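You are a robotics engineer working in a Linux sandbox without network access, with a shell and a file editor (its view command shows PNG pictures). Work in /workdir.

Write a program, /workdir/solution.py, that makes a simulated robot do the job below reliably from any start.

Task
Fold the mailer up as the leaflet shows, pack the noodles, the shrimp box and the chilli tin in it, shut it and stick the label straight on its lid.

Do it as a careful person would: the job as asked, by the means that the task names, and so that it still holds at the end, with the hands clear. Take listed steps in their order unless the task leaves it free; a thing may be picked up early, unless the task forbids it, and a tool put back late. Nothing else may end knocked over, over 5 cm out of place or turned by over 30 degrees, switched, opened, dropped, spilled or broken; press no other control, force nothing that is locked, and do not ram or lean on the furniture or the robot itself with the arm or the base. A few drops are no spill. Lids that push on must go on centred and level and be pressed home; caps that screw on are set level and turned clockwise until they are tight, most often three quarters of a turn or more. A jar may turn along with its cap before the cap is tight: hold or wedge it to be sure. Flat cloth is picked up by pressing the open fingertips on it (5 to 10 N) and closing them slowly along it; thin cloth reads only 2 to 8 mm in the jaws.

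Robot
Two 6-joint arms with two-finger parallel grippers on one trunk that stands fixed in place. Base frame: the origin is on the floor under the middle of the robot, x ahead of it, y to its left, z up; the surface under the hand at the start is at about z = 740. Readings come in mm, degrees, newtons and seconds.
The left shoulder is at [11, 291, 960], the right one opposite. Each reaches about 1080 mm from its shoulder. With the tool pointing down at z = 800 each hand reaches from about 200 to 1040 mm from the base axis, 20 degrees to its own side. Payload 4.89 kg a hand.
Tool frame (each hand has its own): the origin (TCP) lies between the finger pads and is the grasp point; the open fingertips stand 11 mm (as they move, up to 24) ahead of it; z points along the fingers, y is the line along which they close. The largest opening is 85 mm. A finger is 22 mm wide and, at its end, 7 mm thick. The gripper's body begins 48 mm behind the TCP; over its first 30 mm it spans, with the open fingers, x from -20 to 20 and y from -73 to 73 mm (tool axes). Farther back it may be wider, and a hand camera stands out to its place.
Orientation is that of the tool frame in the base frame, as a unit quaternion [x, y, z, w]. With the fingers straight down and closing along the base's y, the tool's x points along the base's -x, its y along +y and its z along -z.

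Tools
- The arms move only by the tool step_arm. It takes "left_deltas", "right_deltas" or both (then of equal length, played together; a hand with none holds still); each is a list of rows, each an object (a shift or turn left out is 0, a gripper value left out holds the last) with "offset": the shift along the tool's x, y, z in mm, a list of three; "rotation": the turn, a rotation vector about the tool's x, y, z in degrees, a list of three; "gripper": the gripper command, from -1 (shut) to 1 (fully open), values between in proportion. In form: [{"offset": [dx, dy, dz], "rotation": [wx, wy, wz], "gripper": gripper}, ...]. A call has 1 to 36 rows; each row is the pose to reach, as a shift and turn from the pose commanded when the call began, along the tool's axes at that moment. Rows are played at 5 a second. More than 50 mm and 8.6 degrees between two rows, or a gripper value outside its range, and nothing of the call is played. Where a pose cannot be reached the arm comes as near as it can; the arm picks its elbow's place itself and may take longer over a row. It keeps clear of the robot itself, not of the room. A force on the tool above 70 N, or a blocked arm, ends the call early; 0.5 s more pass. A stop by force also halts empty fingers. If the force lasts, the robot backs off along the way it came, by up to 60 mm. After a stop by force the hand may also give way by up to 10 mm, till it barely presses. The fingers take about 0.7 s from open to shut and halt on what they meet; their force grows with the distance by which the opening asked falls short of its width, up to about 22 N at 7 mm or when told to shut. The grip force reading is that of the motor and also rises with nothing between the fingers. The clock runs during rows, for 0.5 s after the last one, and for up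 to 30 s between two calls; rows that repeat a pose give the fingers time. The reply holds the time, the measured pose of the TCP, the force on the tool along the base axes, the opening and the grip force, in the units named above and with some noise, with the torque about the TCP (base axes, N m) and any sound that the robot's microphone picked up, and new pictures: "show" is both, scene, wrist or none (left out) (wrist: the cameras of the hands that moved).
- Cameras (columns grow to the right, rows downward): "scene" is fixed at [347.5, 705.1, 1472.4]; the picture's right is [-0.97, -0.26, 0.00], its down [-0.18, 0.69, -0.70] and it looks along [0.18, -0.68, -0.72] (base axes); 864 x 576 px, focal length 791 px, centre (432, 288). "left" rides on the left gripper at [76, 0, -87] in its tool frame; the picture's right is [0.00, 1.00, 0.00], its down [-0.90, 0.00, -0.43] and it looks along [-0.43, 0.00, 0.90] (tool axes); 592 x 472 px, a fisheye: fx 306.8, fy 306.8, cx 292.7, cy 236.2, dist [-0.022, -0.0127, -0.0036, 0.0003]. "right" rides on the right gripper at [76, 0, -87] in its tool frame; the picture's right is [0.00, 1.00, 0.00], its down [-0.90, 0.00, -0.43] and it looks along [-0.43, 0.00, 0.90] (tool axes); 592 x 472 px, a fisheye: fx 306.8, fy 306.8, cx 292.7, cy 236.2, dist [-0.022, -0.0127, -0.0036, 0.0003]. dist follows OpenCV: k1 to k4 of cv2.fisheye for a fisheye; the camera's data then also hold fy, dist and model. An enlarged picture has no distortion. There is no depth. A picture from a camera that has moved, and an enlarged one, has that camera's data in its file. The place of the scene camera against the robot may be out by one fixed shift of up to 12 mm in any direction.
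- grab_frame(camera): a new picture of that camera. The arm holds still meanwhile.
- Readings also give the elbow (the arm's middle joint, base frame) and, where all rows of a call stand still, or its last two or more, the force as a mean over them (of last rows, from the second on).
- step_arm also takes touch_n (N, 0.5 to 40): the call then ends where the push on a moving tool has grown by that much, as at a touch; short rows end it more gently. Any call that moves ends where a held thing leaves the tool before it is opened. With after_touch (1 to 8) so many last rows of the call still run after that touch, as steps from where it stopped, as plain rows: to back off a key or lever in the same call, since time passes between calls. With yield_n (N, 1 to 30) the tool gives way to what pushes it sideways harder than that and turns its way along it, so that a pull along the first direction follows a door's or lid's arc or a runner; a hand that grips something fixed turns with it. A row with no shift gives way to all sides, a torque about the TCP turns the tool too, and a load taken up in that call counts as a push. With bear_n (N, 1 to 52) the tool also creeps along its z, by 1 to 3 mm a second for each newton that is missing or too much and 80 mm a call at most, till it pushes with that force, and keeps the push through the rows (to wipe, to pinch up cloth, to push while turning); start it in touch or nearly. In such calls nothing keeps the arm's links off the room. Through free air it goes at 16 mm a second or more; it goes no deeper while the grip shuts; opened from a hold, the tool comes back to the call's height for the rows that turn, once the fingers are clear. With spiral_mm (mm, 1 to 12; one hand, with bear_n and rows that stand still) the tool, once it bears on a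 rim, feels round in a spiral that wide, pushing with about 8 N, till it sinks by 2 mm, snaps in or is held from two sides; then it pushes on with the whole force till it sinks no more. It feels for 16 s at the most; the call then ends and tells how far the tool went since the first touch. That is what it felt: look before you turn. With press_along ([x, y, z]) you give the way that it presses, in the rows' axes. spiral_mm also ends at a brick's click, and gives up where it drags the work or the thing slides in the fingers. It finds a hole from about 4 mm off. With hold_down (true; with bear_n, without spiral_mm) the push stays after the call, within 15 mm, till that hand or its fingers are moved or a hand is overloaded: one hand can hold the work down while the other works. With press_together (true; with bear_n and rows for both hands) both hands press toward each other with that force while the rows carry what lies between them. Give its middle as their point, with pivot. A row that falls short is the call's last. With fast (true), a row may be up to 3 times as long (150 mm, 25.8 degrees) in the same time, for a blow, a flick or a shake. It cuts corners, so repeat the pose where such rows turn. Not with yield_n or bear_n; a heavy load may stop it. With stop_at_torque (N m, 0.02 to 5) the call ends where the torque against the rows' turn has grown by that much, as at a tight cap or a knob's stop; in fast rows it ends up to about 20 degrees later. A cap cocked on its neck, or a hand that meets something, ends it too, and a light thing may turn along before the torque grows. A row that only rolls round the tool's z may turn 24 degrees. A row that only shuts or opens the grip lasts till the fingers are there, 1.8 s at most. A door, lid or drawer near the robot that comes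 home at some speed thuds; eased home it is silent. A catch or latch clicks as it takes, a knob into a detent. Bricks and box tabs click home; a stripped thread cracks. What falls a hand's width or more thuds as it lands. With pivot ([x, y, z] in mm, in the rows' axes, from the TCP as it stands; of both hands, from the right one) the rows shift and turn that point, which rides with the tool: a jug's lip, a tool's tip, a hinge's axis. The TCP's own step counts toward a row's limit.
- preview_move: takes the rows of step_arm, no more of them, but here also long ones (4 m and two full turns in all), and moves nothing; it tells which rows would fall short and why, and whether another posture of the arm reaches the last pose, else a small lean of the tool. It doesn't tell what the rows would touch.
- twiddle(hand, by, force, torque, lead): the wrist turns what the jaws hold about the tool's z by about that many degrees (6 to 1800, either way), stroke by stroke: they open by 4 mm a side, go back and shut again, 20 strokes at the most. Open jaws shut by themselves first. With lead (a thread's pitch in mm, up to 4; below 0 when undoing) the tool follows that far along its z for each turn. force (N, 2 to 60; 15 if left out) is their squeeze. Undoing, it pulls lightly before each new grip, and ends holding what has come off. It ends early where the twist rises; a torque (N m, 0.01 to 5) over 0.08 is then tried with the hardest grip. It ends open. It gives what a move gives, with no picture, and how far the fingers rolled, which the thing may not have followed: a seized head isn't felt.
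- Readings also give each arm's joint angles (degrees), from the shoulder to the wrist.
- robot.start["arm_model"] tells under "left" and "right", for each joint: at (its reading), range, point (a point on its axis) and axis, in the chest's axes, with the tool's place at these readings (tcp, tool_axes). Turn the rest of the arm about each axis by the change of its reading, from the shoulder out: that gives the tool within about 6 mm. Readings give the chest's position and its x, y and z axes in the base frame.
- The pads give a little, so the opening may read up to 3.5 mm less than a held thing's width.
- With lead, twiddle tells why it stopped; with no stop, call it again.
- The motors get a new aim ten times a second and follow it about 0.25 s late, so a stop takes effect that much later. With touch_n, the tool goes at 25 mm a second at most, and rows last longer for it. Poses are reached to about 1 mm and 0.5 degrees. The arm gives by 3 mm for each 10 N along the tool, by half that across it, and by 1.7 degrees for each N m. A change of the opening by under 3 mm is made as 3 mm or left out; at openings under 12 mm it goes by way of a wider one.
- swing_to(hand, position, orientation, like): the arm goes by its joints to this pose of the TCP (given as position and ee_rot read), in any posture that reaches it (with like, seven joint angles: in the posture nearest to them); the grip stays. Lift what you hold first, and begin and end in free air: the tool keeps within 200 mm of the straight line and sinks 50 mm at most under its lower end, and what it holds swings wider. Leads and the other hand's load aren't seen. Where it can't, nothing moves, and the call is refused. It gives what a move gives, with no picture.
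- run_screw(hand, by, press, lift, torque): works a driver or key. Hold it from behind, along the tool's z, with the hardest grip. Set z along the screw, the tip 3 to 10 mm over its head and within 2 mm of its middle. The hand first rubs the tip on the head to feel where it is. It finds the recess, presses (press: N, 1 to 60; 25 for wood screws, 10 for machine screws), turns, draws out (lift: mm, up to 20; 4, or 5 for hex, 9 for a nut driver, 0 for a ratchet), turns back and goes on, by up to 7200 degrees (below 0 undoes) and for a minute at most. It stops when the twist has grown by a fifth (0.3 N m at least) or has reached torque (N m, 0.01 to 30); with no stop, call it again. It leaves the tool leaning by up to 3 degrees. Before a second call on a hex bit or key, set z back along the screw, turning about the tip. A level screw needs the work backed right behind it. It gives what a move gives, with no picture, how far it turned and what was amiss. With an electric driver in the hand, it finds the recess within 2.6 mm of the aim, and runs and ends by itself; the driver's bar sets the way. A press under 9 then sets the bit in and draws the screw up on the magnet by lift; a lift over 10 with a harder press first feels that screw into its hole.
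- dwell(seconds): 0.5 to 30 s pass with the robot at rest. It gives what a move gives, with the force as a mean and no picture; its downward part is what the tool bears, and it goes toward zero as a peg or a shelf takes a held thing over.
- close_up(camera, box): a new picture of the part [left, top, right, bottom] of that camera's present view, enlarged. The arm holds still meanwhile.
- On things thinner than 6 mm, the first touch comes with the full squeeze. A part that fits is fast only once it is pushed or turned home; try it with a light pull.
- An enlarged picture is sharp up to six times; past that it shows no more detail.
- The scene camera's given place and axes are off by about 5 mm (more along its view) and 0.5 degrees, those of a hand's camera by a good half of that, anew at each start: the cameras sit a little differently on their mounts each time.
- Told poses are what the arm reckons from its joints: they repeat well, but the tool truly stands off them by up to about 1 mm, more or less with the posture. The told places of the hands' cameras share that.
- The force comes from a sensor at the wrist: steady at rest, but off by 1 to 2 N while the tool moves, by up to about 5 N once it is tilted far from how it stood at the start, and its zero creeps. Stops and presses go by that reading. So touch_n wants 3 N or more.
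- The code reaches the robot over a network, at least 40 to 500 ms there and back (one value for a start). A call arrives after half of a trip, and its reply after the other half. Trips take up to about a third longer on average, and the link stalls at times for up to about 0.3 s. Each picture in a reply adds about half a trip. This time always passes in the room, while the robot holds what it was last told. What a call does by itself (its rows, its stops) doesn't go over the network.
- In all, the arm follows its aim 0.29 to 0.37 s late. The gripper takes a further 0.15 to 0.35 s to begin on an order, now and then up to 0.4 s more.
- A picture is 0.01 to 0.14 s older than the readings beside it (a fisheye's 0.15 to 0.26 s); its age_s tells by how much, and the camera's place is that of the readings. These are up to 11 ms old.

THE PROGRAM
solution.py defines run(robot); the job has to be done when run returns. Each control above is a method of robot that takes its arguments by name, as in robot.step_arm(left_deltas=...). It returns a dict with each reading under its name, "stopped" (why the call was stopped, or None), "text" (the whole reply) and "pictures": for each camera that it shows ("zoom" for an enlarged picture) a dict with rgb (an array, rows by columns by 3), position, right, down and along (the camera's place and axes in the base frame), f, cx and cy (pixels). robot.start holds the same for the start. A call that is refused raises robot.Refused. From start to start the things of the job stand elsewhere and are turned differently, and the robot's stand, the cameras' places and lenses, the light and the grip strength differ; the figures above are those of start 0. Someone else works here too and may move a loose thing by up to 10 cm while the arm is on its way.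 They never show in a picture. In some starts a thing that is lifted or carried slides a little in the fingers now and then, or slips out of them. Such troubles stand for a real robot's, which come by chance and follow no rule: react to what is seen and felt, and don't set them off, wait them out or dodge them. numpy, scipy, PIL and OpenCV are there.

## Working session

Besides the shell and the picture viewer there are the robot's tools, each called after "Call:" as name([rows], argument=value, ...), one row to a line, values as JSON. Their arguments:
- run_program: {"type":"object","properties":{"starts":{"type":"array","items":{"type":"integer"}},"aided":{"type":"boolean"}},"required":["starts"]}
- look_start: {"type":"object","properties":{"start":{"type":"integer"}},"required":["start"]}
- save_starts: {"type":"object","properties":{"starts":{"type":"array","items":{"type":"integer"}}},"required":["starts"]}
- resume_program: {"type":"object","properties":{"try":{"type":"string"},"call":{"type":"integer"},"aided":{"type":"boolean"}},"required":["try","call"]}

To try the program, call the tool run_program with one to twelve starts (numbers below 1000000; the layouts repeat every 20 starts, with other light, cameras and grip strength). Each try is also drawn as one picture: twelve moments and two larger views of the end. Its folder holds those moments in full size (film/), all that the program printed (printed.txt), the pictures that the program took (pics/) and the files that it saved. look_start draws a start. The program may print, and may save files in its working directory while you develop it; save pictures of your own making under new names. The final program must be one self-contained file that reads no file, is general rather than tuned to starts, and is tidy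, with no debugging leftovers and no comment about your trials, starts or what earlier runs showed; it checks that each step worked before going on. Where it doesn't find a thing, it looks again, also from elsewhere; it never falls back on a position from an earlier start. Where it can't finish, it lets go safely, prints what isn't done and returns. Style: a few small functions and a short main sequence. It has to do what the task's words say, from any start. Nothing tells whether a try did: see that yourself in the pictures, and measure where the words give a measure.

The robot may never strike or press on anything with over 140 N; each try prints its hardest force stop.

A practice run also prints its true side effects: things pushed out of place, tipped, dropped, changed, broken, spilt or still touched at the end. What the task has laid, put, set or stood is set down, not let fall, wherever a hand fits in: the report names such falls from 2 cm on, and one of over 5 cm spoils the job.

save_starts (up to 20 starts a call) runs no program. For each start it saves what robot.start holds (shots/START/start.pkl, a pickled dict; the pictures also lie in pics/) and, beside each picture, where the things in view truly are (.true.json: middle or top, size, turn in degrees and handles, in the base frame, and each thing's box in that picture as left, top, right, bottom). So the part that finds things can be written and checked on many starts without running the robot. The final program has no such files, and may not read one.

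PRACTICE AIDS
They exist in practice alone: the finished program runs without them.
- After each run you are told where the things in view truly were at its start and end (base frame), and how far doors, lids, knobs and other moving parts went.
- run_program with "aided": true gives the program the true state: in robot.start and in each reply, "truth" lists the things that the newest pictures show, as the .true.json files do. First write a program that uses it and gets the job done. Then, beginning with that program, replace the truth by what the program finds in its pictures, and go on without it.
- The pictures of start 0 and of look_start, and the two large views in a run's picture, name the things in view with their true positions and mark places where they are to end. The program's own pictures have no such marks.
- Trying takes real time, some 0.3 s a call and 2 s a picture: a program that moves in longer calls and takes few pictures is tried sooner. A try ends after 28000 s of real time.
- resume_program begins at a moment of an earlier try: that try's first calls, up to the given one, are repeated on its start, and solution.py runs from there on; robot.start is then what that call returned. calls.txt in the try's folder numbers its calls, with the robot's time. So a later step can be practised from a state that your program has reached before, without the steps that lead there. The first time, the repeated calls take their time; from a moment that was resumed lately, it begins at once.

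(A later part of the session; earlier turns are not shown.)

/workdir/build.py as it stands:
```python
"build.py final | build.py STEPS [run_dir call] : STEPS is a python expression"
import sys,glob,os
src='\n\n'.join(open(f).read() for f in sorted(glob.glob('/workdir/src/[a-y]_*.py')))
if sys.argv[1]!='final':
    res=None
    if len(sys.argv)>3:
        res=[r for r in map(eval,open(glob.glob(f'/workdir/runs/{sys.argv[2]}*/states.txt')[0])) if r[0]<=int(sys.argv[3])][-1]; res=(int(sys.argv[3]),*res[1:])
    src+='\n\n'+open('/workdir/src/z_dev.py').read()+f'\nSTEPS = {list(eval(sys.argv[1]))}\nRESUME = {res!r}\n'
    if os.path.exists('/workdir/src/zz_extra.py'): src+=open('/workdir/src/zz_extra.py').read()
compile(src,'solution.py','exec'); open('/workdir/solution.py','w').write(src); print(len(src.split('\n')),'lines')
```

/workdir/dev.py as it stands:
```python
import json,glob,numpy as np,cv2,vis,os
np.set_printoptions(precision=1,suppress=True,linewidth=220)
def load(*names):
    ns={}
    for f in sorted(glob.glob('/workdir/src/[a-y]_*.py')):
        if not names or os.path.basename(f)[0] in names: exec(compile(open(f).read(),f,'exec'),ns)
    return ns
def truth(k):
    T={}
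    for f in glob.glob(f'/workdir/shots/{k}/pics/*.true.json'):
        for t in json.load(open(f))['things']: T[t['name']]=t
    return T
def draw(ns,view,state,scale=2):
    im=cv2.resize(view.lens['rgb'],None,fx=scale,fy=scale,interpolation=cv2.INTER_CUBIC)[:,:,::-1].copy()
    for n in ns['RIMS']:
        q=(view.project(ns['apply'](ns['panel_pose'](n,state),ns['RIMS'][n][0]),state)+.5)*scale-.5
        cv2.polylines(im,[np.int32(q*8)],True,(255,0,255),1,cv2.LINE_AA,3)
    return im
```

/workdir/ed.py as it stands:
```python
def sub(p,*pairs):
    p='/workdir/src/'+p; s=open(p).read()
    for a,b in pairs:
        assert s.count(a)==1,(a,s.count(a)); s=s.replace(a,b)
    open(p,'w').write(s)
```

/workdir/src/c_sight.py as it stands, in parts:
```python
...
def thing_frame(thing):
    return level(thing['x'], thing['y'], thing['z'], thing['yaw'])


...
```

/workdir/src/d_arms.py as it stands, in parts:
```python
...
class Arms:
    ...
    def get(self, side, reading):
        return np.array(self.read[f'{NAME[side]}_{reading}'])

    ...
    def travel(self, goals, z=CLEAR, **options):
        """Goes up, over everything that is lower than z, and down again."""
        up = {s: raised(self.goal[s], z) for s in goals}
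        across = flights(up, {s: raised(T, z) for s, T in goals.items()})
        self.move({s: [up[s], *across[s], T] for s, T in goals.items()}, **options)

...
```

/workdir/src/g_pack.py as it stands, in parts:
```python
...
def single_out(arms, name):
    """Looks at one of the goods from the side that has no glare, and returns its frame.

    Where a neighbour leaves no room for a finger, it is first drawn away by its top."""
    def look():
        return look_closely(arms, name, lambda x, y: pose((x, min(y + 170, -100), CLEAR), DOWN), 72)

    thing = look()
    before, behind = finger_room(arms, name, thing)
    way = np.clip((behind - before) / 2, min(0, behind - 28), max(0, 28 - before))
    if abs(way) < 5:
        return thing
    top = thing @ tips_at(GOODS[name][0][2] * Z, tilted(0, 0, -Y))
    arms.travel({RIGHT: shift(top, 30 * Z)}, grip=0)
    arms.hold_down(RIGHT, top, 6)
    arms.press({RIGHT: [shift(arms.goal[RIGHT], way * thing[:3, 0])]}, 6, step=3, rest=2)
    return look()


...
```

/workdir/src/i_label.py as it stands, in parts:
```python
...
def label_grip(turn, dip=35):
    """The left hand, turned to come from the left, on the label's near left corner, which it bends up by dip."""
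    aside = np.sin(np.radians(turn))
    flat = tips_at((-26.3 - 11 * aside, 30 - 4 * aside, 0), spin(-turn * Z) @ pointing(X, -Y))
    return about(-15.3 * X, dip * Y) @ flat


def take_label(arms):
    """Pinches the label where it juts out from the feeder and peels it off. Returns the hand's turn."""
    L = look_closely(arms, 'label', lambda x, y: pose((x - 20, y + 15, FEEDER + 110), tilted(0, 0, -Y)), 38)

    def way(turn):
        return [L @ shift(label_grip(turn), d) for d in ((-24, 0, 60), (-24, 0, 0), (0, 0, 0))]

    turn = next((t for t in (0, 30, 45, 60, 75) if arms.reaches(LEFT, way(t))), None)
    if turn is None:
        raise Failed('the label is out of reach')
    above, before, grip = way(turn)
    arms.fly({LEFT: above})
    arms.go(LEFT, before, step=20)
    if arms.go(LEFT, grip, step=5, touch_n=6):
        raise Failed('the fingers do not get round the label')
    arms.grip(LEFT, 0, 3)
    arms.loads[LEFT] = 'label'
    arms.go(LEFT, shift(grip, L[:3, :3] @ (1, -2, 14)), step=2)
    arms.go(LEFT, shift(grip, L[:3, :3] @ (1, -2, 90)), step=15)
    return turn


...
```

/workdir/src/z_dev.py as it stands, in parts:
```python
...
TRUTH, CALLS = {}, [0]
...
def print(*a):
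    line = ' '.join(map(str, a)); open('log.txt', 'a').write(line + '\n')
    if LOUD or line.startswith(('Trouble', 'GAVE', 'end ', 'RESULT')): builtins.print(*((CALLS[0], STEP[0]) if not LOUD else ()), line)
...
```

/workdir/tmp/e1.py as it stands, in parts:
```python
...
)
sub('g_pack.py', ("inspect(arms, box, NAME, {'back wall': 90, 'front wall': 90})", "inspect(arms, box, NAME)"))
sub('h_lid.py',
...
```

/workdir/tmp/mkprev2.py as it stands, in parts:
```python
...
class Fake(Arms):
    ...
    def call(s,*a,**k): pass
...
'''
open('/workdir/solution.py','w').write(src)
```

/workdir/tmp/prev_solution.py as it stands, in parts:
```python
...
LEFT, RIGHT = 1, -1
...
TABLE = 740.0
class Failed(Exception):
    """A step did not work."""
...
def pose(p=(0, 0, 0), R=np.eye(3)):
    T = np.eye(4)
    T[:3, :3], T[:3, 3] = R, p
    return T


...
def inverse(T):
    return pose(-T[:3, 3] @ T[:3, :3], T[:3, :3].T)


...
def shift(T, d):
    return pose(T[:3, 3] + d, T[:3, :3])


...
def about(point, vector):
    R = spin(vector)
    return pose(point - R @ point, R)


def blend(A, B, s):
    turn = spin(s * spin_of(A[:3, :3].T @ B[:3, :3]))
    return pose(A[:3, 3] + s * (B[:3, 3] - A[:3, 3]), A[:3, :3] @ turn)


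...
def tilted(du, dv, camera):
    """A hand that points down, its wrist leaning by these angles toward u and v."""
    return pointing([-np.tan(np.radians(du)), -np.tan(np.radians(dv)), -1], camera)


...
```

Call:
run_program(starts=[36,39,17], aided=true)

```text
start 36: the program ran to its end; ended at 117 s after 61 calls; force stops 0; side effects: kit label is still touched; picture: runs/090_start36/film.png
truly, at the start (base frame, mm): mailer middle [559.0, 68.0, 741.0], turned -120.0 degrees; noodles middle [642.0, -281.0, 758.0], turned -88.0 degrees; mailer inside top [562.0, 66.0, 743.0], turned -120.0 degrees; shrimp box middle [554.0, -276.0, 758.0], turned -93.0 degrees; chilli tin middle [466.0, -280.0, 758.0], turned -90.0 degrees; label middle [574.0, 434.0, 815.0], turned -97.0 degrees; goods board middle [554.0, -281.0, 745.0], turned -90.0 degrees; mailer right lid wing middle [671.0, -128.0, 741.0], turned to 0.0 degrees (shut 90.0, open 0.0); mailer right back ear middle [582.0, -86.0, 741.0], turned to 0.0 degrees (shut 90.0, open 0.0); mailer right inner wall middle [452.0, -118.0, 741.0], turned to 0.0 degrees (shut 90.0, open 0.0); mailer left front ear middle [536.0, 223.0, 741.0], turned to -0.0 degrees (shut 90.0, open 0.0); mailer right wall top middle [472.0, -83.0, 741.0], turned to 0.0 degrees (shut 90.0, open 0.0); mailer right outer wall middle [492.0, -49.0, 741.0], turned to 0.0 degrees (shut 90.0, open 0.0); mailer front wall middle [474.0, 117.0, 741.0], turned to 0.0 degrees (shut 90.0, open 0.0); mailer left outer wall middle [626.0, 185.0, 741.0], turned to 0.0 degrees (shut 90.0, open 0.0); mailer left wall top middle [646.0, 220.0, 741.0], turned to 0.0 degrees (shut 90.0, open 0.0)
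truly, at the end (base frame, mm): mailer middle [559.0, 68.0, 741.0], turned -120.0 degrees; noodles middle [634.0, -282.0, 758.0], turned -88.0 degrees; mailer inside top [562.0, 66.0, 743.0], turned -120.0 degrees; shrimp box middle [554.0, -276.0, 758.0], turned -93.0 degrees; label middle [566.0, 434.0, 891.0], turned -100.0 degrees; label feeder middle [601.0, 430.0, 777.0], turned -95.0 degrees; mailer back wall middle [644.0, 19.0, 741.0], turned to -0.0 degrees (shut 90.0, open 0.0); mailer right back ear middle [582.0, -86.0, 741.0], turned to 0.0 degrees (shut 90.0, open 0.0); mailer right outer wall middle [492.0, -49.0, 741.0], turned to 0.0 degrees (shut 90.0, open 0.0); mailer right wall top middle [472.0, -83.0, 741.0], turned to 0.0 degrees (shut 90.0, open 0.0); mailer front wall middle [474.0, 117.0, 741.0], turned to 0.0 degrees (shut 90.0, open 0.0); mailer right front ear middle [414.0, 10.0, 741.0], turned to -0.0 degrees (shut 90.0, open 0.0); mailer lid middle [728.0, -29.0, 741.0], turned to -0.0 degrees (shut 90.0, open 0.0); mailer right lid wing middle [671.0, -128.0, 741.0], turned to 0.0 degrees (shut 90.0, open 0.0); mailer right inner wall middle [452.0, -118.0, 741.0], turned to 0.0 degrees (shut 90.0, open 0.0); mailer left front ear middle [536.0, 223.0, 741.0], turned to -0.0 degrees (shut 90.0, open 0.0)
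truly, parts that move: mailer right lid wing turns from 90 (shut) to 0 (open) degrees: 0 at the start, 0 to 0 on the way, 0 at the end; mailer right back ear turns from 90 (shut) to 0 (open) degrees: 0 at the start, 0 to 0 on the way, 0 at the end; mailer right inner wall turns from 90 (shut) to 0 (open) degrees: 0 at the start, 0 to 0 on the way, 0 at the end; mailer left front ear turns from 90 (shut) to 0 (open) degrees: -0 at the start, -0 to -0 on the way, -0 at the end; mailer right wall top turns from 90 (shut) to 0 (open) degrees: 0 at the start, 0 to 0 on the way, 0 at the end; mailer right outer wall turns from 90 (shut) to 0 (open) degrees: 0 at the start, 0 to 0 on the way, 0 at the end; mailer front wall turns from 90 (shut) to 0 (open) degrees: 0 at the start, 0 to 0 on the way, 0 at the end; mailer left outer wall turns from 90 (shut) to 0 (open) degrees: 0 at the start, 0 to 0 on the way, 0 at the end
12 survey() RESULT room 36 74 noodles [642.0, -281.0, 758.0] -88.0 shrimp  [554.0, -276.0, 758.0] -93.0
23 survey() RESULT crowded [ 6. 74.] noodles [612.0, -282.0, 758.0] -88.0 shrimp  [554.0, -276.0, 758.0] -93.0
40 survey() RESULT picked 50.0 at [ 635. -283.  778.] noodles [634.0, -282.0, 758.0] -88.0 shrimp  [554.0, -276.0, 758.0] -93.0
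51 survey() RESULT gripped label f [610.0, 429.0, 777.0] -97.0 label [574.0, 433.0, 824.0] -97.0
53 survey() RESULT up14 [  4.8  -3.3 -13.7] label f [609.0, 429.0, 782.0] -96.0 label [576.0, 432.0, 831.0] -96.0
55 survey() RESULT up22 [  5.4  -3.1 -14.1] label f [601.0, 430.0, 777.0] -95.0 label [572.0, 432.0, 836.0] -97.0
57 survey() RESULT up29 [ 1.7 -1.9 -0.7] label f [601.0, 430.0, 777.0] -95.0 label [573.0, 433.0, 838.0] -96.0
59 survey() RESULT up44 [ 2.7 -2.2 -0.4] label f [601.0, 430.0, 777.0] -95.0 label [569.0, 433.0, 847.0] -98.0
61 survey() RESULT up90 [ 1.9 -1.6 -0.6] label f [601.0, 430.0, 777.0] -95.0 label [566.0, 434.0, 891.0] -100.0
61 survey() end call 61 t 116.1

start 39: the program ran to its end; ended at 124 s after 59 calls; force stops 0; side effects: kit label is still touched; picture: runs/090_start39/film.png
truly, at the start (base frame, mm): mailer middle [529.0, 116.0, 741.0], turned -87.0 degrees; noodles middle [700.0, -257.0, 758.0], turned -72.0 degrees; mailer inside top [533.0, 117.0, 743.0], turned -87.0 degrees; shrimp box middle [614.0, -277.0, 758.0], turned -77.0 degrees; chilli tin middle [531.0, -306.0, 758.0], turned -74.0 degrees; label middle [615.0, 493.0, 815.0], turned -111.0 degrees; goods board middle [616.0, -282.0, 745.0], turned -74.0 degrees; mailer left back ear middle [620.0, 244.0, 741.0], turned to 0.0 degrees (shut 90.0, open 0.0); mailer left outer wall middle [522.0, 251.0, 741.0], turned to 0.0 degrees (shut 90.0, open 0.0); mailer left wall top middle [521.0, 291.0, 741.0], turned to 0.0 degrees (shut 90.0, open 0.0); mailer left lid wing middle [718.0, 240.0, 741.0], turned to 0.0 degrees (shut 90.0, open 0.0); mailer back wall middle [627.0, 121.0, 741.0], turned to -0.0 degrees (shut 90.0, open 0.0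); mailer left inner wall middle [519.0, 330.0, 741.0], turned to 0.0 degrees (shut 90.0, open 0.0); mailer lid middle [723.0, 126.0, 741.0], turned to 0.0 degrees (shut 90.0, open 0.0); mailer left front ear middle [427.0, 234.0, 741.0], turned to -0.0 degrees (shut 90.0, open 0.0); label feeder middle [649.0, 480.0, 777.0], turned -111.0 degrees
truly, at the end (base frame, mm): mailer middle [529.0, 116.0, 741.0], turned -87.0 degrees; noodles middle [689.0, -261.0, 758.0], turned -72.0 degrees; mailer inside top [533.0, 117.0, 743.0], turned -87.0 degrees; shrimp box middle [614.0, -277.0, 758.0], turned -77.0 degrees; chilli tin middle [531.0, -306.0, 758.0], turned -74.0 degrees; label middle [608.0, 494.0, 890.0], turned -114.0 degrees; label feeder middle [641.0, 481.0, 777.0], turned -109.0 degrees; mailer right back ear middle [632.0, -1.0, 741.0], turned to 0.0 degrees (shut 90.0, open 0.0); mailer right outer wall middle [536.0, -18.0, 741.0], turned to 0.0 degrees (shut 90.0, open 0.0); mailer right wall top middle [538.0, -58.0, 741.0], turned to 0.0 degrees (shut 90.0, open 0.0); mailer right lid wing middle [729.0, 12.0, 741.0], turned to 0.0 degrees (shut 90.0, open 0.0); mailer back wall middle [627.0, 121.0, 741.0], turned to -0.0 degrees (shut 90.0, open 0.0); mailer right inner wall middle [540.0, -97.0, 741.0], turned to 0.0 degrees (shut 90.0, open 0.0); mailer left inner wall middle [519.0, 330.0, 741.0], turned to 0.0 degrees (shut 90.0, open 0.0); napkin middle [773.0, 663.0, 757.0], its own corners [[737.0, 646.0, 741.0], [679.0, 710.0, 752.0], [778.0, 759.0, 741.0], [876.0, 546.0, 741.0]], 31% lying open; mailer lid middle [723.0, 126.0, 741.0], turned to 0.0 degrees (shut 90.0, open 0.0)
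truly, parts that move: mailer left back ear turns from 90 (shut) to 0 (open) degrees: 0 at the start, 0 to 0 on the way, 0 at the end; mailer left outer wall turns from 90 (shut) to 0 (open) degrees: 0 at the start, 0 to 0 on the way, 0 at the end; mailer left wall top turns from 90 (shut) to 0 (open) degrees: 0 at the start, 0 to 0 on the way, 0 at the end; mailer left lid wing turns from 90 (shut) to 0 (open) degrees: 0 at the start, 0 to 0 on the way, 0 at the end; mailer back wall turns from 90 (shut) to 0 (open) degrees: -0 at the start, -0 to -0 on the way, -0 at the end; mailer left inner wall turns from 90 (shut) to 0 (open) degrees: 0 at the start, 0 to 0 on the way, 0 at the end; mailer lid turns from 90 (shut) to 0 (open) degrees: 0 at the start, 0 to 0 on the way, 0 at the end; mailer left front ear turns from 90 (shut) to 0 (open) degrees: -0 at the start, -0 to -0 on the way, -0 at the end
12 survey() RESULT room 39 74 noodles [700.0, -257.0, 758.0] -72.0 shrimp  [614.0, -277.0, 758.0] -77.0
23 survey() RESULT crowded [ 4. 74.] noodles [670.0, -266.0, 758.0] -72.0 shrimp  [614.0, -277.0, 758.0] -77.0
38 survey() RESULT picked 49.9 at [ 689. -262.  778.] noodles [689.0, -261.0, 758.0] -72.0 shrimp  [614.0, -277.0, 758.0] -77.0
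49 survey() RESULT gripped label f [649.0, 480.0, 777.0] -111.0 label [615.0, 492.0, 824.0] -111.0
51 survey() RESULT up14 [  3.6  -0.9 -13.5] label f [648.0, 479.0, 782.0] -110.0 label [616.0, 489.0, 831.0] -110.0
53 survey() RESULT up22 [1.  1.3 0. ] label f [641.0, 481.0, 777.0] -109.0 label [614.0, 490.0, 834.0] -110.0
55 survey() RESULT up29 [0.6 1.5 0.2] label f [641.0, 481.0, 777.0] -109.0 label [613.0, 491.0, 838.0] -110.0
57 survey() RESULT up44 [0.2 1.1 0. ] label f [641.0, 481.0, 777.0] -109.0 label [610.0, 493.0, 847.0] -112.0
59 survey() RESULT up90 [0.4 2.  0.1] label f [641.0, 481.0, 777.0] -109.0 label [608.0, 494.0, 890.0] -114.0
59 survey() end call 59 t 123.6

start 17: the program ran to its end; ended at 84 s after 35 calls; force stops 0; side effects: kit shrimp is still touched; picture: runs/090_start17/film.png
truly, at the start (base frame, mm): mailer middle [415.0, 64.0, 741.0], turned -91.0 degrees; noodles middle [382.0, -327.0, 758.0], turned 88.0 degrees; mailer inside top [419.0, 64.0, 743.0], turned -91.0 degrees; shrimp box middle [469.0, -339.0, 758.0], turned 83.0 degrees; chilli tin middle [558.0, -341.0, 758.0], turned 86.0 degrees; label middle [458.0, 400.0, 815.0], turned -91.0 degrees; mailer left lid wing middle [611.0, 175.0, 741.0], turned to 0.0 degrees (shut 90.0, open 0.0); mailer left back ear middle [514.0, 185.0, 741.0], turned to 0.0 degrees (shut 90.0, open 0.0); mailer lid middle [610.0, 61.0, 741.0], turned to -0.0 degrees (shut 90.0, open 0.0); mailer tuck flap middle [702.0, 60.0, 741.0], turned to -0.0 degrees (shut 90.0, open 0.0); label feeder middle [495.0, 399.0, 777.0], turned -91.0 degrees; mailer back wall middle [513.0, 62.0, 741.0], turned to -0.0 degrees (shut 90.0, open 0.0); mailer left wall top middle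 [418.0, 239.0, 741.0], turned to 0.0 degrees (shut 90.0, open 0.0); mailer left outer wall middle [417.0, 199.0, 741.0], turned to 0.0 degrees (shut 90.0, open 0.0); mailer left inner wall middle [418.0, 278.0, 741.0], turned to 0.0 degrees (shut 90.0, open 0.0); mailer right lid wing middle [608.0, -53.0, 741.0], turned to 0.0 degrees (shut 90.0, open 0.0)
truly, at the end (base frame, mm): mailer middle [415.0, 64.0, 741.0], turned -91.0 degrees; noodles middle [393.0, -328.0, 758.0], turned 89.0 degrees; mailer inside top [419.0, 64.0, 743.0], turned -91.0 degrees; shrimp box middle [470.0, -339.0, 758.0], turned 83.0 degrees; chilli tin middle [558.0, -341.0, 758.0], turned 86.0 degrees; label middle [458.0, 400.0, 815.0], turned -91.0 degrees; goods board middle [470.0, -334.0, 745.0], turned 86.0 degrees; mailer right inner wall middle [412.0, -150.0, 741.0], turned to 0.0 degrees (shut 90.0, open 0.0); mailer right wall top middle [413.0, -111.0, 741.0], turned to 0.0 degrees (shut 90.0, open 0.0); mailer right outer wall middle [413.0, -71.0, 741.0], turned to 0.0 degrees (shut 90.0, open 0.0); mailer right front ear middle [317.0, -57.0, 741.0], turned to -0.0 degrees (shut 90.0, open 0.0); mailer right back ear middle [510.0, -60.0, 741.0], turned to 0.0 degrees (shut 90.0, open 0.0); mailer right lid wing middle [608.0, -53.0, 741.0], turned to 0.0 degrees (shut 90.0, open 0.0); mailer left wall top middle [418.0, 239.0, 741.0], turned to 0.0 degrees (shut 90.0, open 0.0); mailer left outer wall middle [417.0, 199.0, 741.0], turned to 0.0 degrees (shut 90.0, open 0.0); mailer left inner wall middle [418.0, 278.0, 741.0], turned to 0.0 degrees (shut 90.0, open 0.0)
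truly, parts that move: mailer left lid wing turns from 90 (shut) to 0 (open) degrees: 0 at the start, 0 to 0 on the way, 0 at the end; mailer left back ear turns from 90 (shut) to 0 (open) degrees: 0 at the start, 0 to 0 on the way, 0 at the end; mailer lid turns from 90 (shut) to 0 (open) degrees: -0 at the start, -0 to -0 on the way, -0 at the end; mailer tuck flap turns from 90 (shut) to 0 (open) degrees: -0 at the start, -0 to -0 on the way, -0 at the end; mailer back wall turns from 90 (shut) to 0 (open) degrees: -0 at the start, -0 to -0 on the way, -0 at the end; mailer left wall top turns from 90 (shut) to 0 (open) degrees: 0 at the start, 0 to 0 on the way, 0 at the end; mailer left outer wall turns from 90 (shut) to 0 (open) degrees: 0 at the start, 0 to 0 on the way, 0 at the end; mailer left inner wall turns from 90 (shut) to 0 (open) degrees: 0 at the start, 0 to 0 on the way, 0 at the end
12 survey() RESULT room 74 37 noodles [382.0, -327.0, 758.0] 88.0 shrimp  [469.0, -339.0, 758.0] 83.0
23 survey() RESULT crowded [74.  4.] noodles [414.0, -328.0, 758.0] 88.0 shrimp  [469.0, -339.0, 758.0] 83.0
35 survey() GAVE UP a finger came down on something beside the noodles []
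35 survey() end call 35 t 83.4
```

```bash
cd /workdir && python - <<'EOF'
from ed import sub
sub('g_pack.py',("min(0, behind - 28), max(0, 28 - before))","min(0, behind - 37), max(0, 37 - before))"))
EOF
cp src/zz_extra.py tmp/extra_drag.py
cat > src/zz_extra.py <<'EOF'
LOUD = False
def tell(arms, tag, *names, cam='right'):
    TRUTH.clear(); arms.call('grab_frame', camera=cam)
    print('RESULT', tag, *(f"{n[-6:]} {np.int32(TRUTH[n]['centre'])} {TRUTH[n]['yaw']:.0f}" for n in names if n in TRUTH))
def EXTRA(arms, box):
    L = thing_frame(arms.seen['label'])
    arms.travel({RIGHT: pose((L[0, 3], 0, TABLE + 250), tilted(0, -30, -Y))})
    go = arms.go
    def slow(side, *poses, **o):
        if o.get('step') == 2:
            A = arms.goal[LEFT]; F0 = arms.get(LEFT, 'contact_force'); print('RESULT gripped', CALLS[0], F0)
            for h in (3, 5, 7, 9, 11, 13, 13, 13, 13, 13, 16, 19, 22):
                go(side, blend(A, poses[0], h / 14), step=2, rest=3); F = arms.get(LEFT, 'contact_force')
                arms.call('close_up', camera='right', box=[200, 100, 400, 260])
                tell(arms, f"{h} {F}", 'label feeder', 'label')
                if h > 6 and abs(F[2]) < 2: raise Failed('free')
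        return go(side, *poses, **o)
    arms.go = slow
    take_label(arms)
EOF
python build.py '[]'
```

```text
1402 lines
```

Call:
run_program(starts=[36,60], aided=true)

```text
start 36: the program ran to its end; ended at 51 s after 36 calls; force stops 0; side effects: kit label is still touched; picture: runs/091_start36/film.png
truly, at the start (base frame, mm): mailer middle [559.0, 68.0, 741.0], turned -120.0 degrees; noodles middle [642.0, -281.0, 758.0], turned -88.0 degrees; mailer inside top [562.0, 66.0, 743.0], turned -120.0 degrees; shrimp box middle [554.0, -276.0, 758.0], turned -93.0 degrees; chilli tin middle [466.0, -280.0, 758.0], turned -90.0 degrees; label middle [574.0, 434.0, 815.0], turned -97.0 degrees; goods board middle [554.0, -281.0, 745.0], turned -90.0 degrees; mailer right lid wing middle [671.0, -128.0, 741.0], turned to 0.0 degrees (shut 90.0, open 0.0); mailer right back ear middle [582.0, -86.0, 741.0], turned to 0.0 degrees (shut 90.0, open 0.0); mailer right inner wall middle [452.0, -118.0, 741.0], turned to 0.0 degrees (shut 90.0, open 0.0); mailer left front ear middle [536.0, 223.0, 741.0], turned to -0.0 degrees (shut 90.0, open 0.0); mailer right wall top middle [472.0, -83.0, 741.0], turned to 0.0 degrees (shut 90.0, open 0.0); mailer right outer wall middle [492.0, -49.0, 741.0], turned to 0.0 degrees (shut 90.0, open 0.0); mailer front wall middle [474.0, 117.0, 741.0], turned to 0.0 degrees (shut 90.0, open 0.0); mailer left outer wall middle [626.0, 185.0, 741.0], turned to 0.0 degrees (shut 90.0, open 0.0); mailer left wall top middle [646.0, 220.0, 741.0], turned to 0.0 degrees (shut 90.0, open 0.0)
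truly, at the end (base frame, mm): mailer middle [559.0, 68.0, 741.0], turned -120.0 degrees; noodles middle [642.0, -281.0, 758.0], turned -88.0 degrees; mailer inside top [562.0, 66.0, 743.0], turned -120.0 degrees; shrimp box middle [554.0, -276.0, 758.0], turned -93.0 degrees; label middle [575.0, 430.0, 830.0], turned -97.0 degrees; label feeder middle [609.0, 428.0, 777.0], turned -96.0 degrees; mailer back wall middle [644.0, 19.0, 741.0], turned to -0.0 degrees (shut 90.0, open 0.0); mailer right back ear middle [582.0, -86.0, 741.0], turned to 0.0 degrees (shut 90.0, open 0.0); mailer right outer wall middle [492.0, -49.0, 741.0], turned to 0.0 degrees (shut 90.0, open 0.0); mailer left front ear middle [536.0, 223.0, 741.0], turned to -0.0 degrees (shut 90.0, open 0.0); mailer left inner wall middle [666.0, 254.0, 741.0], turned to 0.0 degrees (shut 90.0, open 0.0); mailer right wall top middle [472.0, -83.0, 741.0], turned to 0.0 degrees (shut 90.0, open 0.0); mailer left wall top middle [646.0, 220.0, 741.0], turned to 0.0 degrees (shut 90.0, open 0.0); mailer front wall middle [474.0, 117.0, 741.0], turned to 0.0 degrees (shut 90.0, open 0.0); mailer lid middle [728.0, -29.0, 741.0], turned to -0.0 degrees (shut 90.0, open 0.0); mailer right lid wing middle [671.0, -128.0, 741.0], turned to 0.0 degrees (shut 90.0, open 0.0)
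truly, parts that move: mailer right lid wing turns from 90 (shut) to 0 (open) degrees: 0 at the start, 0 to 0 on the way, 0 at the end; mailer right back ear turns from 90 (shut) to 0 (open) degrees: 0 at the start, 0 to 0 on the way, 0 at the end; mailer right inner wall turns from 90 (shut) to 0 (open) degrees: 0 at the start, 0 to 0 on the way, 0 at the end; mailer left front ear turns from 90 (shut) to 0 (open) degrees: -0 at the start, -0 to -0 on the way, -0 at the end; mailer right wall top turns from 90 (shut) to 0 (open) degrees: 0 at the start, 0 to 0 on the way, 0 at the end; mailer right outer wall turns from 90 (shut) to 0 (open) degrees: 0 at the start, 0 to 0 on the way, 0 at the end; mailer front wall turns from 90 (shut) to 0 (open) degrees: 0 at the start, 0 to 0 on the way, 0 at the end; mailer left outer wall turns from 90 (shut) to 0 (open) degrees: 0 at the start, 0 to 0 on the way, 0 at the end
15 survey() RESULT gripped 15 [ 3.8 -1.9  0.6]
18 survey() RESULT 3 [ 0.6 -0.9 -8.8] feeder [610 429 777] -97 label [574 433 824] -97
21 survey() RESULT 5 [  3.3  -1.9 -12.8] feeder [610 429 778] -97 label [574 433 826] -97
24 survey() RESULT 7 [  1.9  -2.3 -11.9] feeder [611 429 779] -97 label [575 433 827] -97
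27 survey() RESULT 9 [  3.7  -0.1 -12.7] feeder [611 429 780] -96 label [576 432 828] -96
30 survey() RESULT 11 [  3.6   0.7 -12.1] feeder [611 428 781] -96 label [576 431 829] -96
33 survey() RESULT 13 [  2.8   0.3 -12.2] feeder [609 428 777] -96 label [576 429 830] -97
36 survey() RESULT 13 [ 2.6 -3.2 -1.5] feeder [609 428 777] -96 label [575 430 830] -97
36 survey() GAVE UP free ['slow:1398']
36 survey() end call 36 t 50.1

start 60: the program ran to its end; ended at 55 s after 33 calls; force stops 0; side effects: kit label is still touched; picture: runs/091_start60/film.png
truly, at the start (base frame, mm): mailer middle [443.0, -2.0, 741.0], turned -93.0 degrees; noodles middle [568.0, -365.0, 758.0], turned -83.0 degrees; mailer inside top [447.0, -2.0, 743.0], turned -93.0 degrees; shrimp box middle [480.0, -368.0, 758.0], turned -88.0 degrees; chilli tin middle [393.0, -381.0, 758.0], turned -85.0 degrees; label middle [518.0, 290.0, 815.0], turned -57.0 degrees; mailer left back ear middle [547.0, 115.0, 741.0], turned to 0.0 degrees (shut 90.0, open 0.0); mailer left lid wing middle [644.0, 101.0, 741.0], turned to 0.0 degrees (shut 90.0, open 0.0); mailer back wall middle [541.0, -8.0, 741.0], turned to -0.0 degrees (shut 90.0, open 0.0); mailer left outer wall middle [451.0, 133.0, 741.0], turned to 0.0 degrees (shut 90.0, open 0.0); mailer left wall top middle [453.0, 173.0, 741.0], turned to 0.0 degrees (shut 90.0, open 0.0); mailer lid middle [637.0, -13.0, 741.0], turned to -0.0 degrees (shut 90.0, open 0.0); mailer left inner wall middle [455.0, 212.0, 741.0], turned to 0.0 degrees (shut 90.0, open 0.0); label feeder middle [549.0, 310.0, 777.0], turned -57.0 degrees; goods board middle [480.0, -373.0, 745.0], turned -85.0 degrees; mailer left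 front ear middle [354.0, 126.0, 741.0], turned to -0.0 degrees (shut 90.0, open 0.0)
truly, at the end (base frame, mm): mailer middle [443.0, -2.0, 741.0], turned -93.0 degrees; noodles middle [568.0, -365.0, 758.0], turned -83.0 degrees; mailer inside top [447.0, -2.0, 743.0], turned -93.0 degrees; shrimp box middle [480.0, -368.0, 758.0], turned -88.0 degrees; chilli tin middle [393.0, -381.0, 758.0], turned -85.0 degrees; label middle [525.0, 289.0, 830.0], turned -56.0 degrees; label feeder middle [549.0, 308.0, 777.0], turned -55.0 degrees; mailer left inner wall middle [455.0, 212.0, 741.0], turned to 0.0 degrees (shut 90.0, open 0.0); mailer left wall top middle [453.0, 173.0, 741.0], turned to 0.0 degrees (shut 90.0, open 0.0); mailer left outer wall middle [451.0, 133.0, 741.0], turned to 0.0 degrees (shut 90.0, open 0.0); mailer left back ear middle [547.0, 115.0, 741.0], turned to 0.0 degrees (shut 90.0, open 0.0); mailer left front ear middle [354.0, 126.0, 741.0], turned to -0.0 degrees (shut 90.0, open 0.0); mailer back wall middle [541.0, -8.0, 741.0], turned to -0.0 degrees (shut 90.0, open 0.0); mailer lid middle [637.0, -13.0, 741.0], turned to -0.0 degrees (shut 90.0, open 0.0); mailer left lid wing middle [644.0, 101.0, 741.0], turned to 0.0 degrees (shut 90.0, open 0.0); mailer right back ear middle [532.0, -130.0, 741.0], turned to 0.0 degrees (shut 90.0, open 0.0)
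truly, parts that move: mailer left back ear turns from 90 (shut) to 0 (open) degrees: 0 at the start, 0 to 0 on the way, 0 at the end; mailer left lid wing turns from 90 (shut) to 0 (open) degrees: 0 at the start, 0 to 0 on the way, 0 at the end; mailer back wall turns from 90 (shut) to 0 (open) degrees: -0 at the start, -0 to -0 on the way, -0 at the end; mailer left outer wall turns from 90 (shut) to 0 (open) degrees: 0 at the start, 0 to 0 on the way, 0 at the end; mailer left wall top turns from 90 (shut) to 0 (open) degrees: 0 at the start, 0 to 0 on the way, 0 at the end; mailer lid turns from 90 (shut) to 0 (open) degrees: -0 at the start, -0 to -0 on the way, -0 at the end; mailer left inner wall turns from 90 (shut) to 0 (open) degrees: 0 at the start, 0 to 0 on the way, 0 at the end; mailer left front ear turns from 90 (shut) to 0 (open) degrees: -0 at the start, -0 to -0 on the way, -0 at the end
15 survey() RESULT gripped 15 [ 4.3  1.2 -0.3]
18 survey() RESULT 3 [  3.9  -1.5 -10.3] feeder [549 310 778] -57 label [521 290 824] -57
21 survey() RESULT 5 [  3.7   0.9 -11.1] feeder [550 310 778] -57 label [522 290 826] -57
24 survey() RESULT 7 [  2.4   3.8 -11.5] feeder [550 310 779] -56 label [522 290 827] -56
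27 survey() RESULT 9 [  1.6   3.  -10.7] feeder [550 310 780] -56 label [524 290 829] -56
30 survey() RESULT 11 [  3.1   3.7 -11.5] feeder [551 310 781] -55 label [525 290 830] -55
33 survey() RESULT 13 [ 4.2  1.7 -1.3] feeder [549 308 777] -55 label [525 289 830] -56
33 survey() GAVE UP free ['slow:1398']
33 survey() end call 33 t 53.6
```

```bash
cd /workdir && cat > src/zz_extra.py <<'EOF'
LOUD = False
def tell(arms, tag, *names, cam='right'):
    TRUTH.clear(); arms.call('grab_frame', camera=cam)
    print('RESULT', tag, *(f"{n[-6:]} {np.int32(TRUTH[n]['centre'])} {TRUTH[n]['yaw']:.0f}" for n in names if n in TRUTH))
def EXTRA(arms, box):
    L = thing_frame(arms.seen['label'])
    arms.travel({RIGHT: pose((L[0, 3], 0, TABLE + 250), tilted(0, -30, -Y))})
    go = arms.go
    def slow(side, *poses, **o):
        if o.get('step') == 2:
            A = arms.goal[LEFT]; L = thing_frame(arms.seen['label'])
            for roll, h in ((4, 0), (8, 0), (12, 0), (18, 0), (24, 1), (24, 4), (24, 8), (12, 14), (0, 22), (0, 60)):
                go(side, shift(L @ about(15.3 * Y, roll * X) @ inverse(L) @ A, h * Z), step=3, rest=2); F = arms.get(LEFT, 'contact_force')
                tell(arms, f"{roll} {h} {F} {np.round(arms.get(LEFT, 'torque') * 10, 1)} g={arms.get(LEFT, 'grip_width')}", 'label feeder', 'label')
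                if h == 1: arms.call('close_up', camera='left', box=[150, 150, 450, 400])
            raise Failed('done')
        return go(side, *poses, **o)
    arms.go = slow
    take_label(arms)
EOF
python build.py '[]'
```

```text
1402 lines
```

Call:
run_program(starts=[36], aided=true)

```text
start 36: the program ran to its end; ended at 55 s after 36 calls; force stops 0; side effects: kit label is still touched; picture: runs/092_start36/film.png
truly, at the start (base frame, mm): mailer middle [559.0, 68.0, 741.0], turned -120.0 degrees; noodles middle [642.0, -281.0, 758.0], turned -88.0 degrees; mailer inside top [562.0, 66.0, 743.0], turned -120.0 degrees; shrimp box middle [554.0, -276.0, 758.0], turned -93.0 degrees; chilli tin middle [466.0, -280.0, 758.0], turned -90.0 degrees; label middle [574.0, 434.0, 815.0], turned -97.0 degrees; goods board middle [554.0, -281.0, 745.0], turned -90.0 degrees; mailer right lid wing middle [671.0, -128.0, 741.0], turned to 0.0 degrees (shut 90.0, open 0.0); mailer right back ear middle [582.0, -86.0, 741.0], turned to 0.0 degrees (shut 90.0, open 0.0); mailer right inner wall middle [452.0, -118.0, 741.0], turned to 0.0 degrees (shut 90.0, open 0.0); mailer left front ear middle [536.0, 223.0, 741.0], turned to -0.0 degrees (shut 90.0, open 0.0); mailer right wall top middle [472.0, -83.0, 741.0], turned to 0.0 degrees (shut 90.0, open 0.0); mailer right outer wall middle [492.0, -49.0, 741.0], turned to 0.0 degrees (shut 90.0, open 0.0); mailer front wall middle [474.0, 117.0, 741.0], turned to 0.0 degrees (shut 90.0, open 0.0); mailer left outer wall middle [626.0, 185.0, 741.0], turned to 0.0 degrees (shut 90.0, open 0.0); mailer left wall top middle [646.0, 220.0, 741.0], turned to 0.0 degrees (shut 90.0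, open 0.0)
truly, at the end (base frame, mm): mailer middle [559.0, 68.0, 741.0], turned -120.0 degrees; noodles middle [642.0, -281.0, 758.0], turned -88.0 degrees; mailer inside top [562.0, 66.0, 743.0], turned -120.0 degrees; shrimp box middle [554.0, -276.0, 758.0], turned -93.0 degrees; label middle [564.0, 435.0, 861.0], turned -102.0 degrees; label feeder middle [610.0, 429.0, 777.0], turned -97.0 degrees; mailer back wall middle [644.0, 19.0, 741.0], turned to -0.0 degrees (shut 90.0, open 0.0); mailer right back ear middle [582.0, -86.0, 741.0], turned to 0.0 degrees (shut 90.0, open 0.0); mailer right outer wall middle [492.0, -49.0, 741.0], turned to 0.0 degrees (shut 90.0, open 0.0); mailer right wall top middle [472.0, -83.0, 741.0], turned to 0.0 degrees (shut 90.0, open 0.0); mailer left front ear middle [536.0, 223.0, 741.0], turned to -0.0 degrees (shut 90.0, open 0.0); mailer front wall middle [474.0, 117.0, 741.0], turned to 0.0 degrees (shut 90.0, open 0.0); mailer lid middle [728.0, -29.0, 741.0], turned to -0.0 degrees (shut 90.0, open 0.0); mailer right lid wing middle [671.0, -128.0, 741.0], turned to 0.0 degrees (shut 90.0, open 0.0); mailer right front ear middle [414.0, 10.0, 741.0], turned to -0.0 degrees (shut 90.0, open 0.0); mailer left inner wall middle [666.0, 254.0, 741.0], turned to 0.0 degrees (shut 90.0, open 0.0)
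truly, parts that move: mailer right lid wing turns from 90 (shut) to 0 (open) degrees: 0 at the start, 0 to 0 on the way, 0 at the end; mailer right back ear turns from 90 (shut) to 0 (open) degrees: 0 at the start, 0 to 0 on the way, 0 at the end; mailer right inner wall turns from 90 (shut) to 0 (open) degrees: 0 at the start, 0 to 0 on the way, 0 at the end; mailer left front ear turns from 90 (shut) to 0 (open) degrees: -0 at the start, -0 to -0 on the way, -0 at the end; mailer right wall top turns from 90 (shut) to 0 (open) degrees: 0 at the start, 0 to 0 on the way, 0 at the end; mailer right outer wall turns from 90 (shut) to 0 (open) degrees: 0 at the start, 0 to 0 on the way, 0 at the end; mailer front wall turns from 90 (shut) to 0 (open) degrees: 0 at the start, 0 to 0 on the way, 0 at the end; mailer left outer wall turns from 90 (shut) to 0 (open) degrees: 0 at the start, 0 to 0 on the way, 0 at the end
17 survey() RESULT 4 0 [ 3.8 -2.6  0.2] [ 0.1 -0.5  2.2] g=0.4 feeder [610 429 777] -97 label [574 433 825] -97
19 survey() RESULT 8 0 [ 2.6 -0.7  0. ] [-0.8 -0.8  0.7] g=0.4 feeder [610 429 777] -97 label [574 432 826] -97
21 survey() RESULT 12 0 [ 3.9 -1.8  1.4] [-0.3 -1.5  1. ] g=0.4 feeder [610 429 777] -97 label [574 432 827] -97
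23 survey() RESULT 18 0 [ 3.1 -3.4  1.8] [ 0.2 -2.1  2. ] g=0.4 feeder [610 429 777] -97 label [573 431 828] -97
25 survey() RESULT 24 1 [ 2.7 -3.7 -1.2] [ 0.7 -1.7  2.3] g=0.4 feeder [610 429 777] -97 label [573 431 829] -97
28 survey() RESULT 24 4 [ 2.1 -2.9 -0.8] [ 0.6 -0.6  2. ] g=0.4 feeder [610 429 777] -97 label [573 431 831] -97
30 survey() RESULT 24 8 [ 1.9 -5.2 -1.9] [ 0.9 -0.8  2.7] g=0.4 feeder [610 429 777] -97 label [573 430 833] -97
32 survey() RESULT 12 14 [ 1.7 -2.7 -0.8] [ 1.3 -0.4  3. ] g=0.4 feeder [610 429 777] -97 label [573 433 834] -96
34 survey() RESULT 0 22 [ 2.4 -1.8 -1. ] [0.6 0.1 1.6] g=0.4 feeder [610 429 777] -97 label [571 434 835] -98
36 survey() RESULT 0 60 [ 2.6 -1.6 -1. ] [0.3 0.2 1.3] g=0.4 feeder [610 429 777] -97 label [564 435 861] -102
36 survey() GAVE UP done ['slow:1398']
36 survey() end call 36 t 54.8
```

```bash
cd /workdir && rm src/zz_extra.py && python - <<'EOF'
from ed import sub
sub('i_label.py',('''    """Pinches the label where it juts out from the feeder and peels it off. Returns the hand's turn."""
''','''    """Pinches the label where it juts out, and rolls it off the feeder from its left edge. Returns the hand's turn."""
'''),
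('''        return [L @ shift(label_grip(turn), d) for d in ((-24, 0, 60), (-24, 0, 0), (0, 0, 0))]
''','''        stages = [(-24, 60, 0), (-24, 0, 0), *((0, 0, roll) for roll in range(0, 25, 4)), (0, 8, 24), (0, 22, 0)]
        return [L @ shift(about(15.3 * Y, roll * X) @ label_grip(turn), (u, 0, h)) for u, h, roll in stages]
'''),
("    above, before, grip = way(turn)\n","    above, before, grip, *peel = way(turn)\n"),
('''    arms.go(LEFT, shift(grip, L[:3, :3] @ (1, -2, 14)), step=2)
    arms.go(LEFT, shift(grip, L[:3, :3] @ (1, -2, 90)), step=15)
''','''    arms.go(LEFT, *peel, step=2)
    arms.go(LEFT, shift(grip, 90 * Z), step=15)
'''))
EOF
awk 'length>120{print FILENAME": "FNR": "length}' src/[a-y]_*.py
python tmp/mkprev2.py 'range(20)' '[12]' '[(0,0),(-15,0)]' && python - <<'EOF'
s=open('/workdir/solution.py').read()
s=s.replace("    above, before, grip, *peel = way(turn)","    print(turn,end=' ')\n    above, before, grip, *peel = way(turn)")
open('/workdir/solution.py','w').write(s)
EOF
```

```text
(no output)
```

Call:
run_program(starts=[19], aided=true)

```text
start 19: the program ran to its end; ended at 20 s after 224 calls; force stops 0; side effects: none; picture: runs/093_start19/film.png
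truly, at the start (base frame, mm): mailer middle [529.0, 116.0, 741.0], turned -87.0 degrees; noodles middle [700.0, -257.0, 758.0], turned -72.0 degrees; mailer inside top [533.0, 117.0, 743.0], turned -87.0 degrees; shrimp box middle [614.0, -277.0, 758.0], turned -77.0 degrees; chilli tin middle [531.0, -306.0, 758.0], turned -74.0 degrees; label middle [615.0, 493.0, 815.0], turned -111.0 degrees; mailer left back ear middle [620.0, 244.0, 741.0], turned to 0.0 degrees (shut 90.0, open 0.0); mailer left wall top middle [521.0, 291.0, 741.0], turned to 0.0 degrees (shut 90.0, open 0.0); mailer left outer wall middle [522.0, 251.0, 741.0], turned to 0.0 degrees (shut 90.0, open 0.0); mailer left inner wall middle [519.0, 330.0, 741.0], turned to 0.0 degrees (shut 90.0, open 0.0); goods board middle [616.0, -282.0, 745.0], turned -74.0 degrees; mailer left lid wing middle [718.0, 240.0, 741.0], turned to 0.0 degrees (shut 90.0, open 0.0); label feeder middle [649.0, 480.0, 777.0], turned -111.0 degrees; mailer back wall middle [627.0, 121.0, 741.0], turned to -0.0 degrees (shut 90.0, open 0.0); mailer left front ear middle [427.0, 234.0, 741.0], turned to -0.0 degrees (shut 90.0, open 0.0); mailer lid middle [723.0, 126.0, 741.0], turned to 0.0 degrees (shut 90.0, open 0.0)
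truly, at the end (base frame, mm): mailer middle [529.0, 116.0, 741.0], turned -87.0 degrees; noodles middle [700.0, -257.0, 758.0], turned -72.0 degrees; mailer inside top [533.0, 117.0, 743.0], turned -87.0 degrees; shrimp box middle [614.0, -277.0, 758.0], turned -77.0 degrees; chilli tin middle [531.0, -306.0, 758.0], turned -74.0 degrees; label middle [615.0, 493.0, 815.0], turned -111.0 degrees; mailer left front ear middle [427.0, 234.0, 741.0], turned to -0.0 degrees (shut 90.0, open 0.0); mailer left outer wall middle [522.0, 251.0, 741.0], turned to 0.0 degrees (shut 90.0, open 0.0); mailer left wall top middle [521.0, 291.0, 741.0], turned to 0.0 degrees (shut 90.0, open 0.0); mailer front wall middle [431.0, 112.0, 741.0], turned to 0.0 degrees (shut 90.0, open 0.0); mailer right inner wall middle [540.0, -97.0, 741.0], turned to 0.0 degrees (shut 90.0, open 0.0); mailer left inner wall middle [519.0, 330.0, 741.0], turned to 0.0 degrees (shut 90.0, open 0.0); mailer left back ear middle [620.0, 244.0, 741.0], turned to 0.0 degrees (shut 90.0, open 0.0); goods board middle [616.0, -282.0, 745.0], turned -74.0 degrees; mailer right wall top middle [538.0, -58.0, 741.0], turned to 0.0 degrees (shut 90.0, open 0.0); mailer back wall middle [627.0, 121.0, 741.0], turned to -0.0 degrees (shut 90.0, open 0.0)
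truly, parts that move: mailer left back ear turns from 90 (shut) to 0 (open) degrees: 0 at the start, 0 to 0 on the way, 0 at the end; mailer left wall top turns from 90 (shut) to 0 (open) degrees: 0 at the start, 0 to 0 on the way, 0 at the end; mailer left outer wall turns from 90 (shut) to 0 (open) degrees: 0 at the start, 0 to 0 on the way, 0 at the end; mailer left inner wall turns from 90 (shut) to 0 (open) degrees: 0 at the start, 0 to 0 on the way, 0 at the end; mailer left lid wing turns from 90 (shut) to 0 (open) degrees: 0 at the start, 0 to 0 on the way, 0 at the end; mailer back wall turns from 90 (shut) to 0 (open) degrees: -0 at the start, -0 to -0 on the way, -0 at the end; mailer left front ear turns from 90 (shut) to 0 (open) degrees: -0 at the start, -0 to -0 on the way, -0 at the end; mailer lid turns from 90 (shut) to 0 (open) degrees: 0 at the start, 0 to 0 on the way, 0 at the end
0 0 0 0 0 30 0 0 0 0 0 30 0 0 0 0 30 30 0 0 30 30 0 0 0 0 0 0 30 30 0 45 0 30 60 60 60 60 0 0
```

```bash
cd /workdir && ls src && python build.py 'range(14)'
```

```text
a_geometry.py
b_mailer.py
c_sight.py
d_arms.py
e_look.py
f_tray.py
g_pack.py
h_lid.py
i_label.py
j_main.py
z_dev.py
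1384 lines
```

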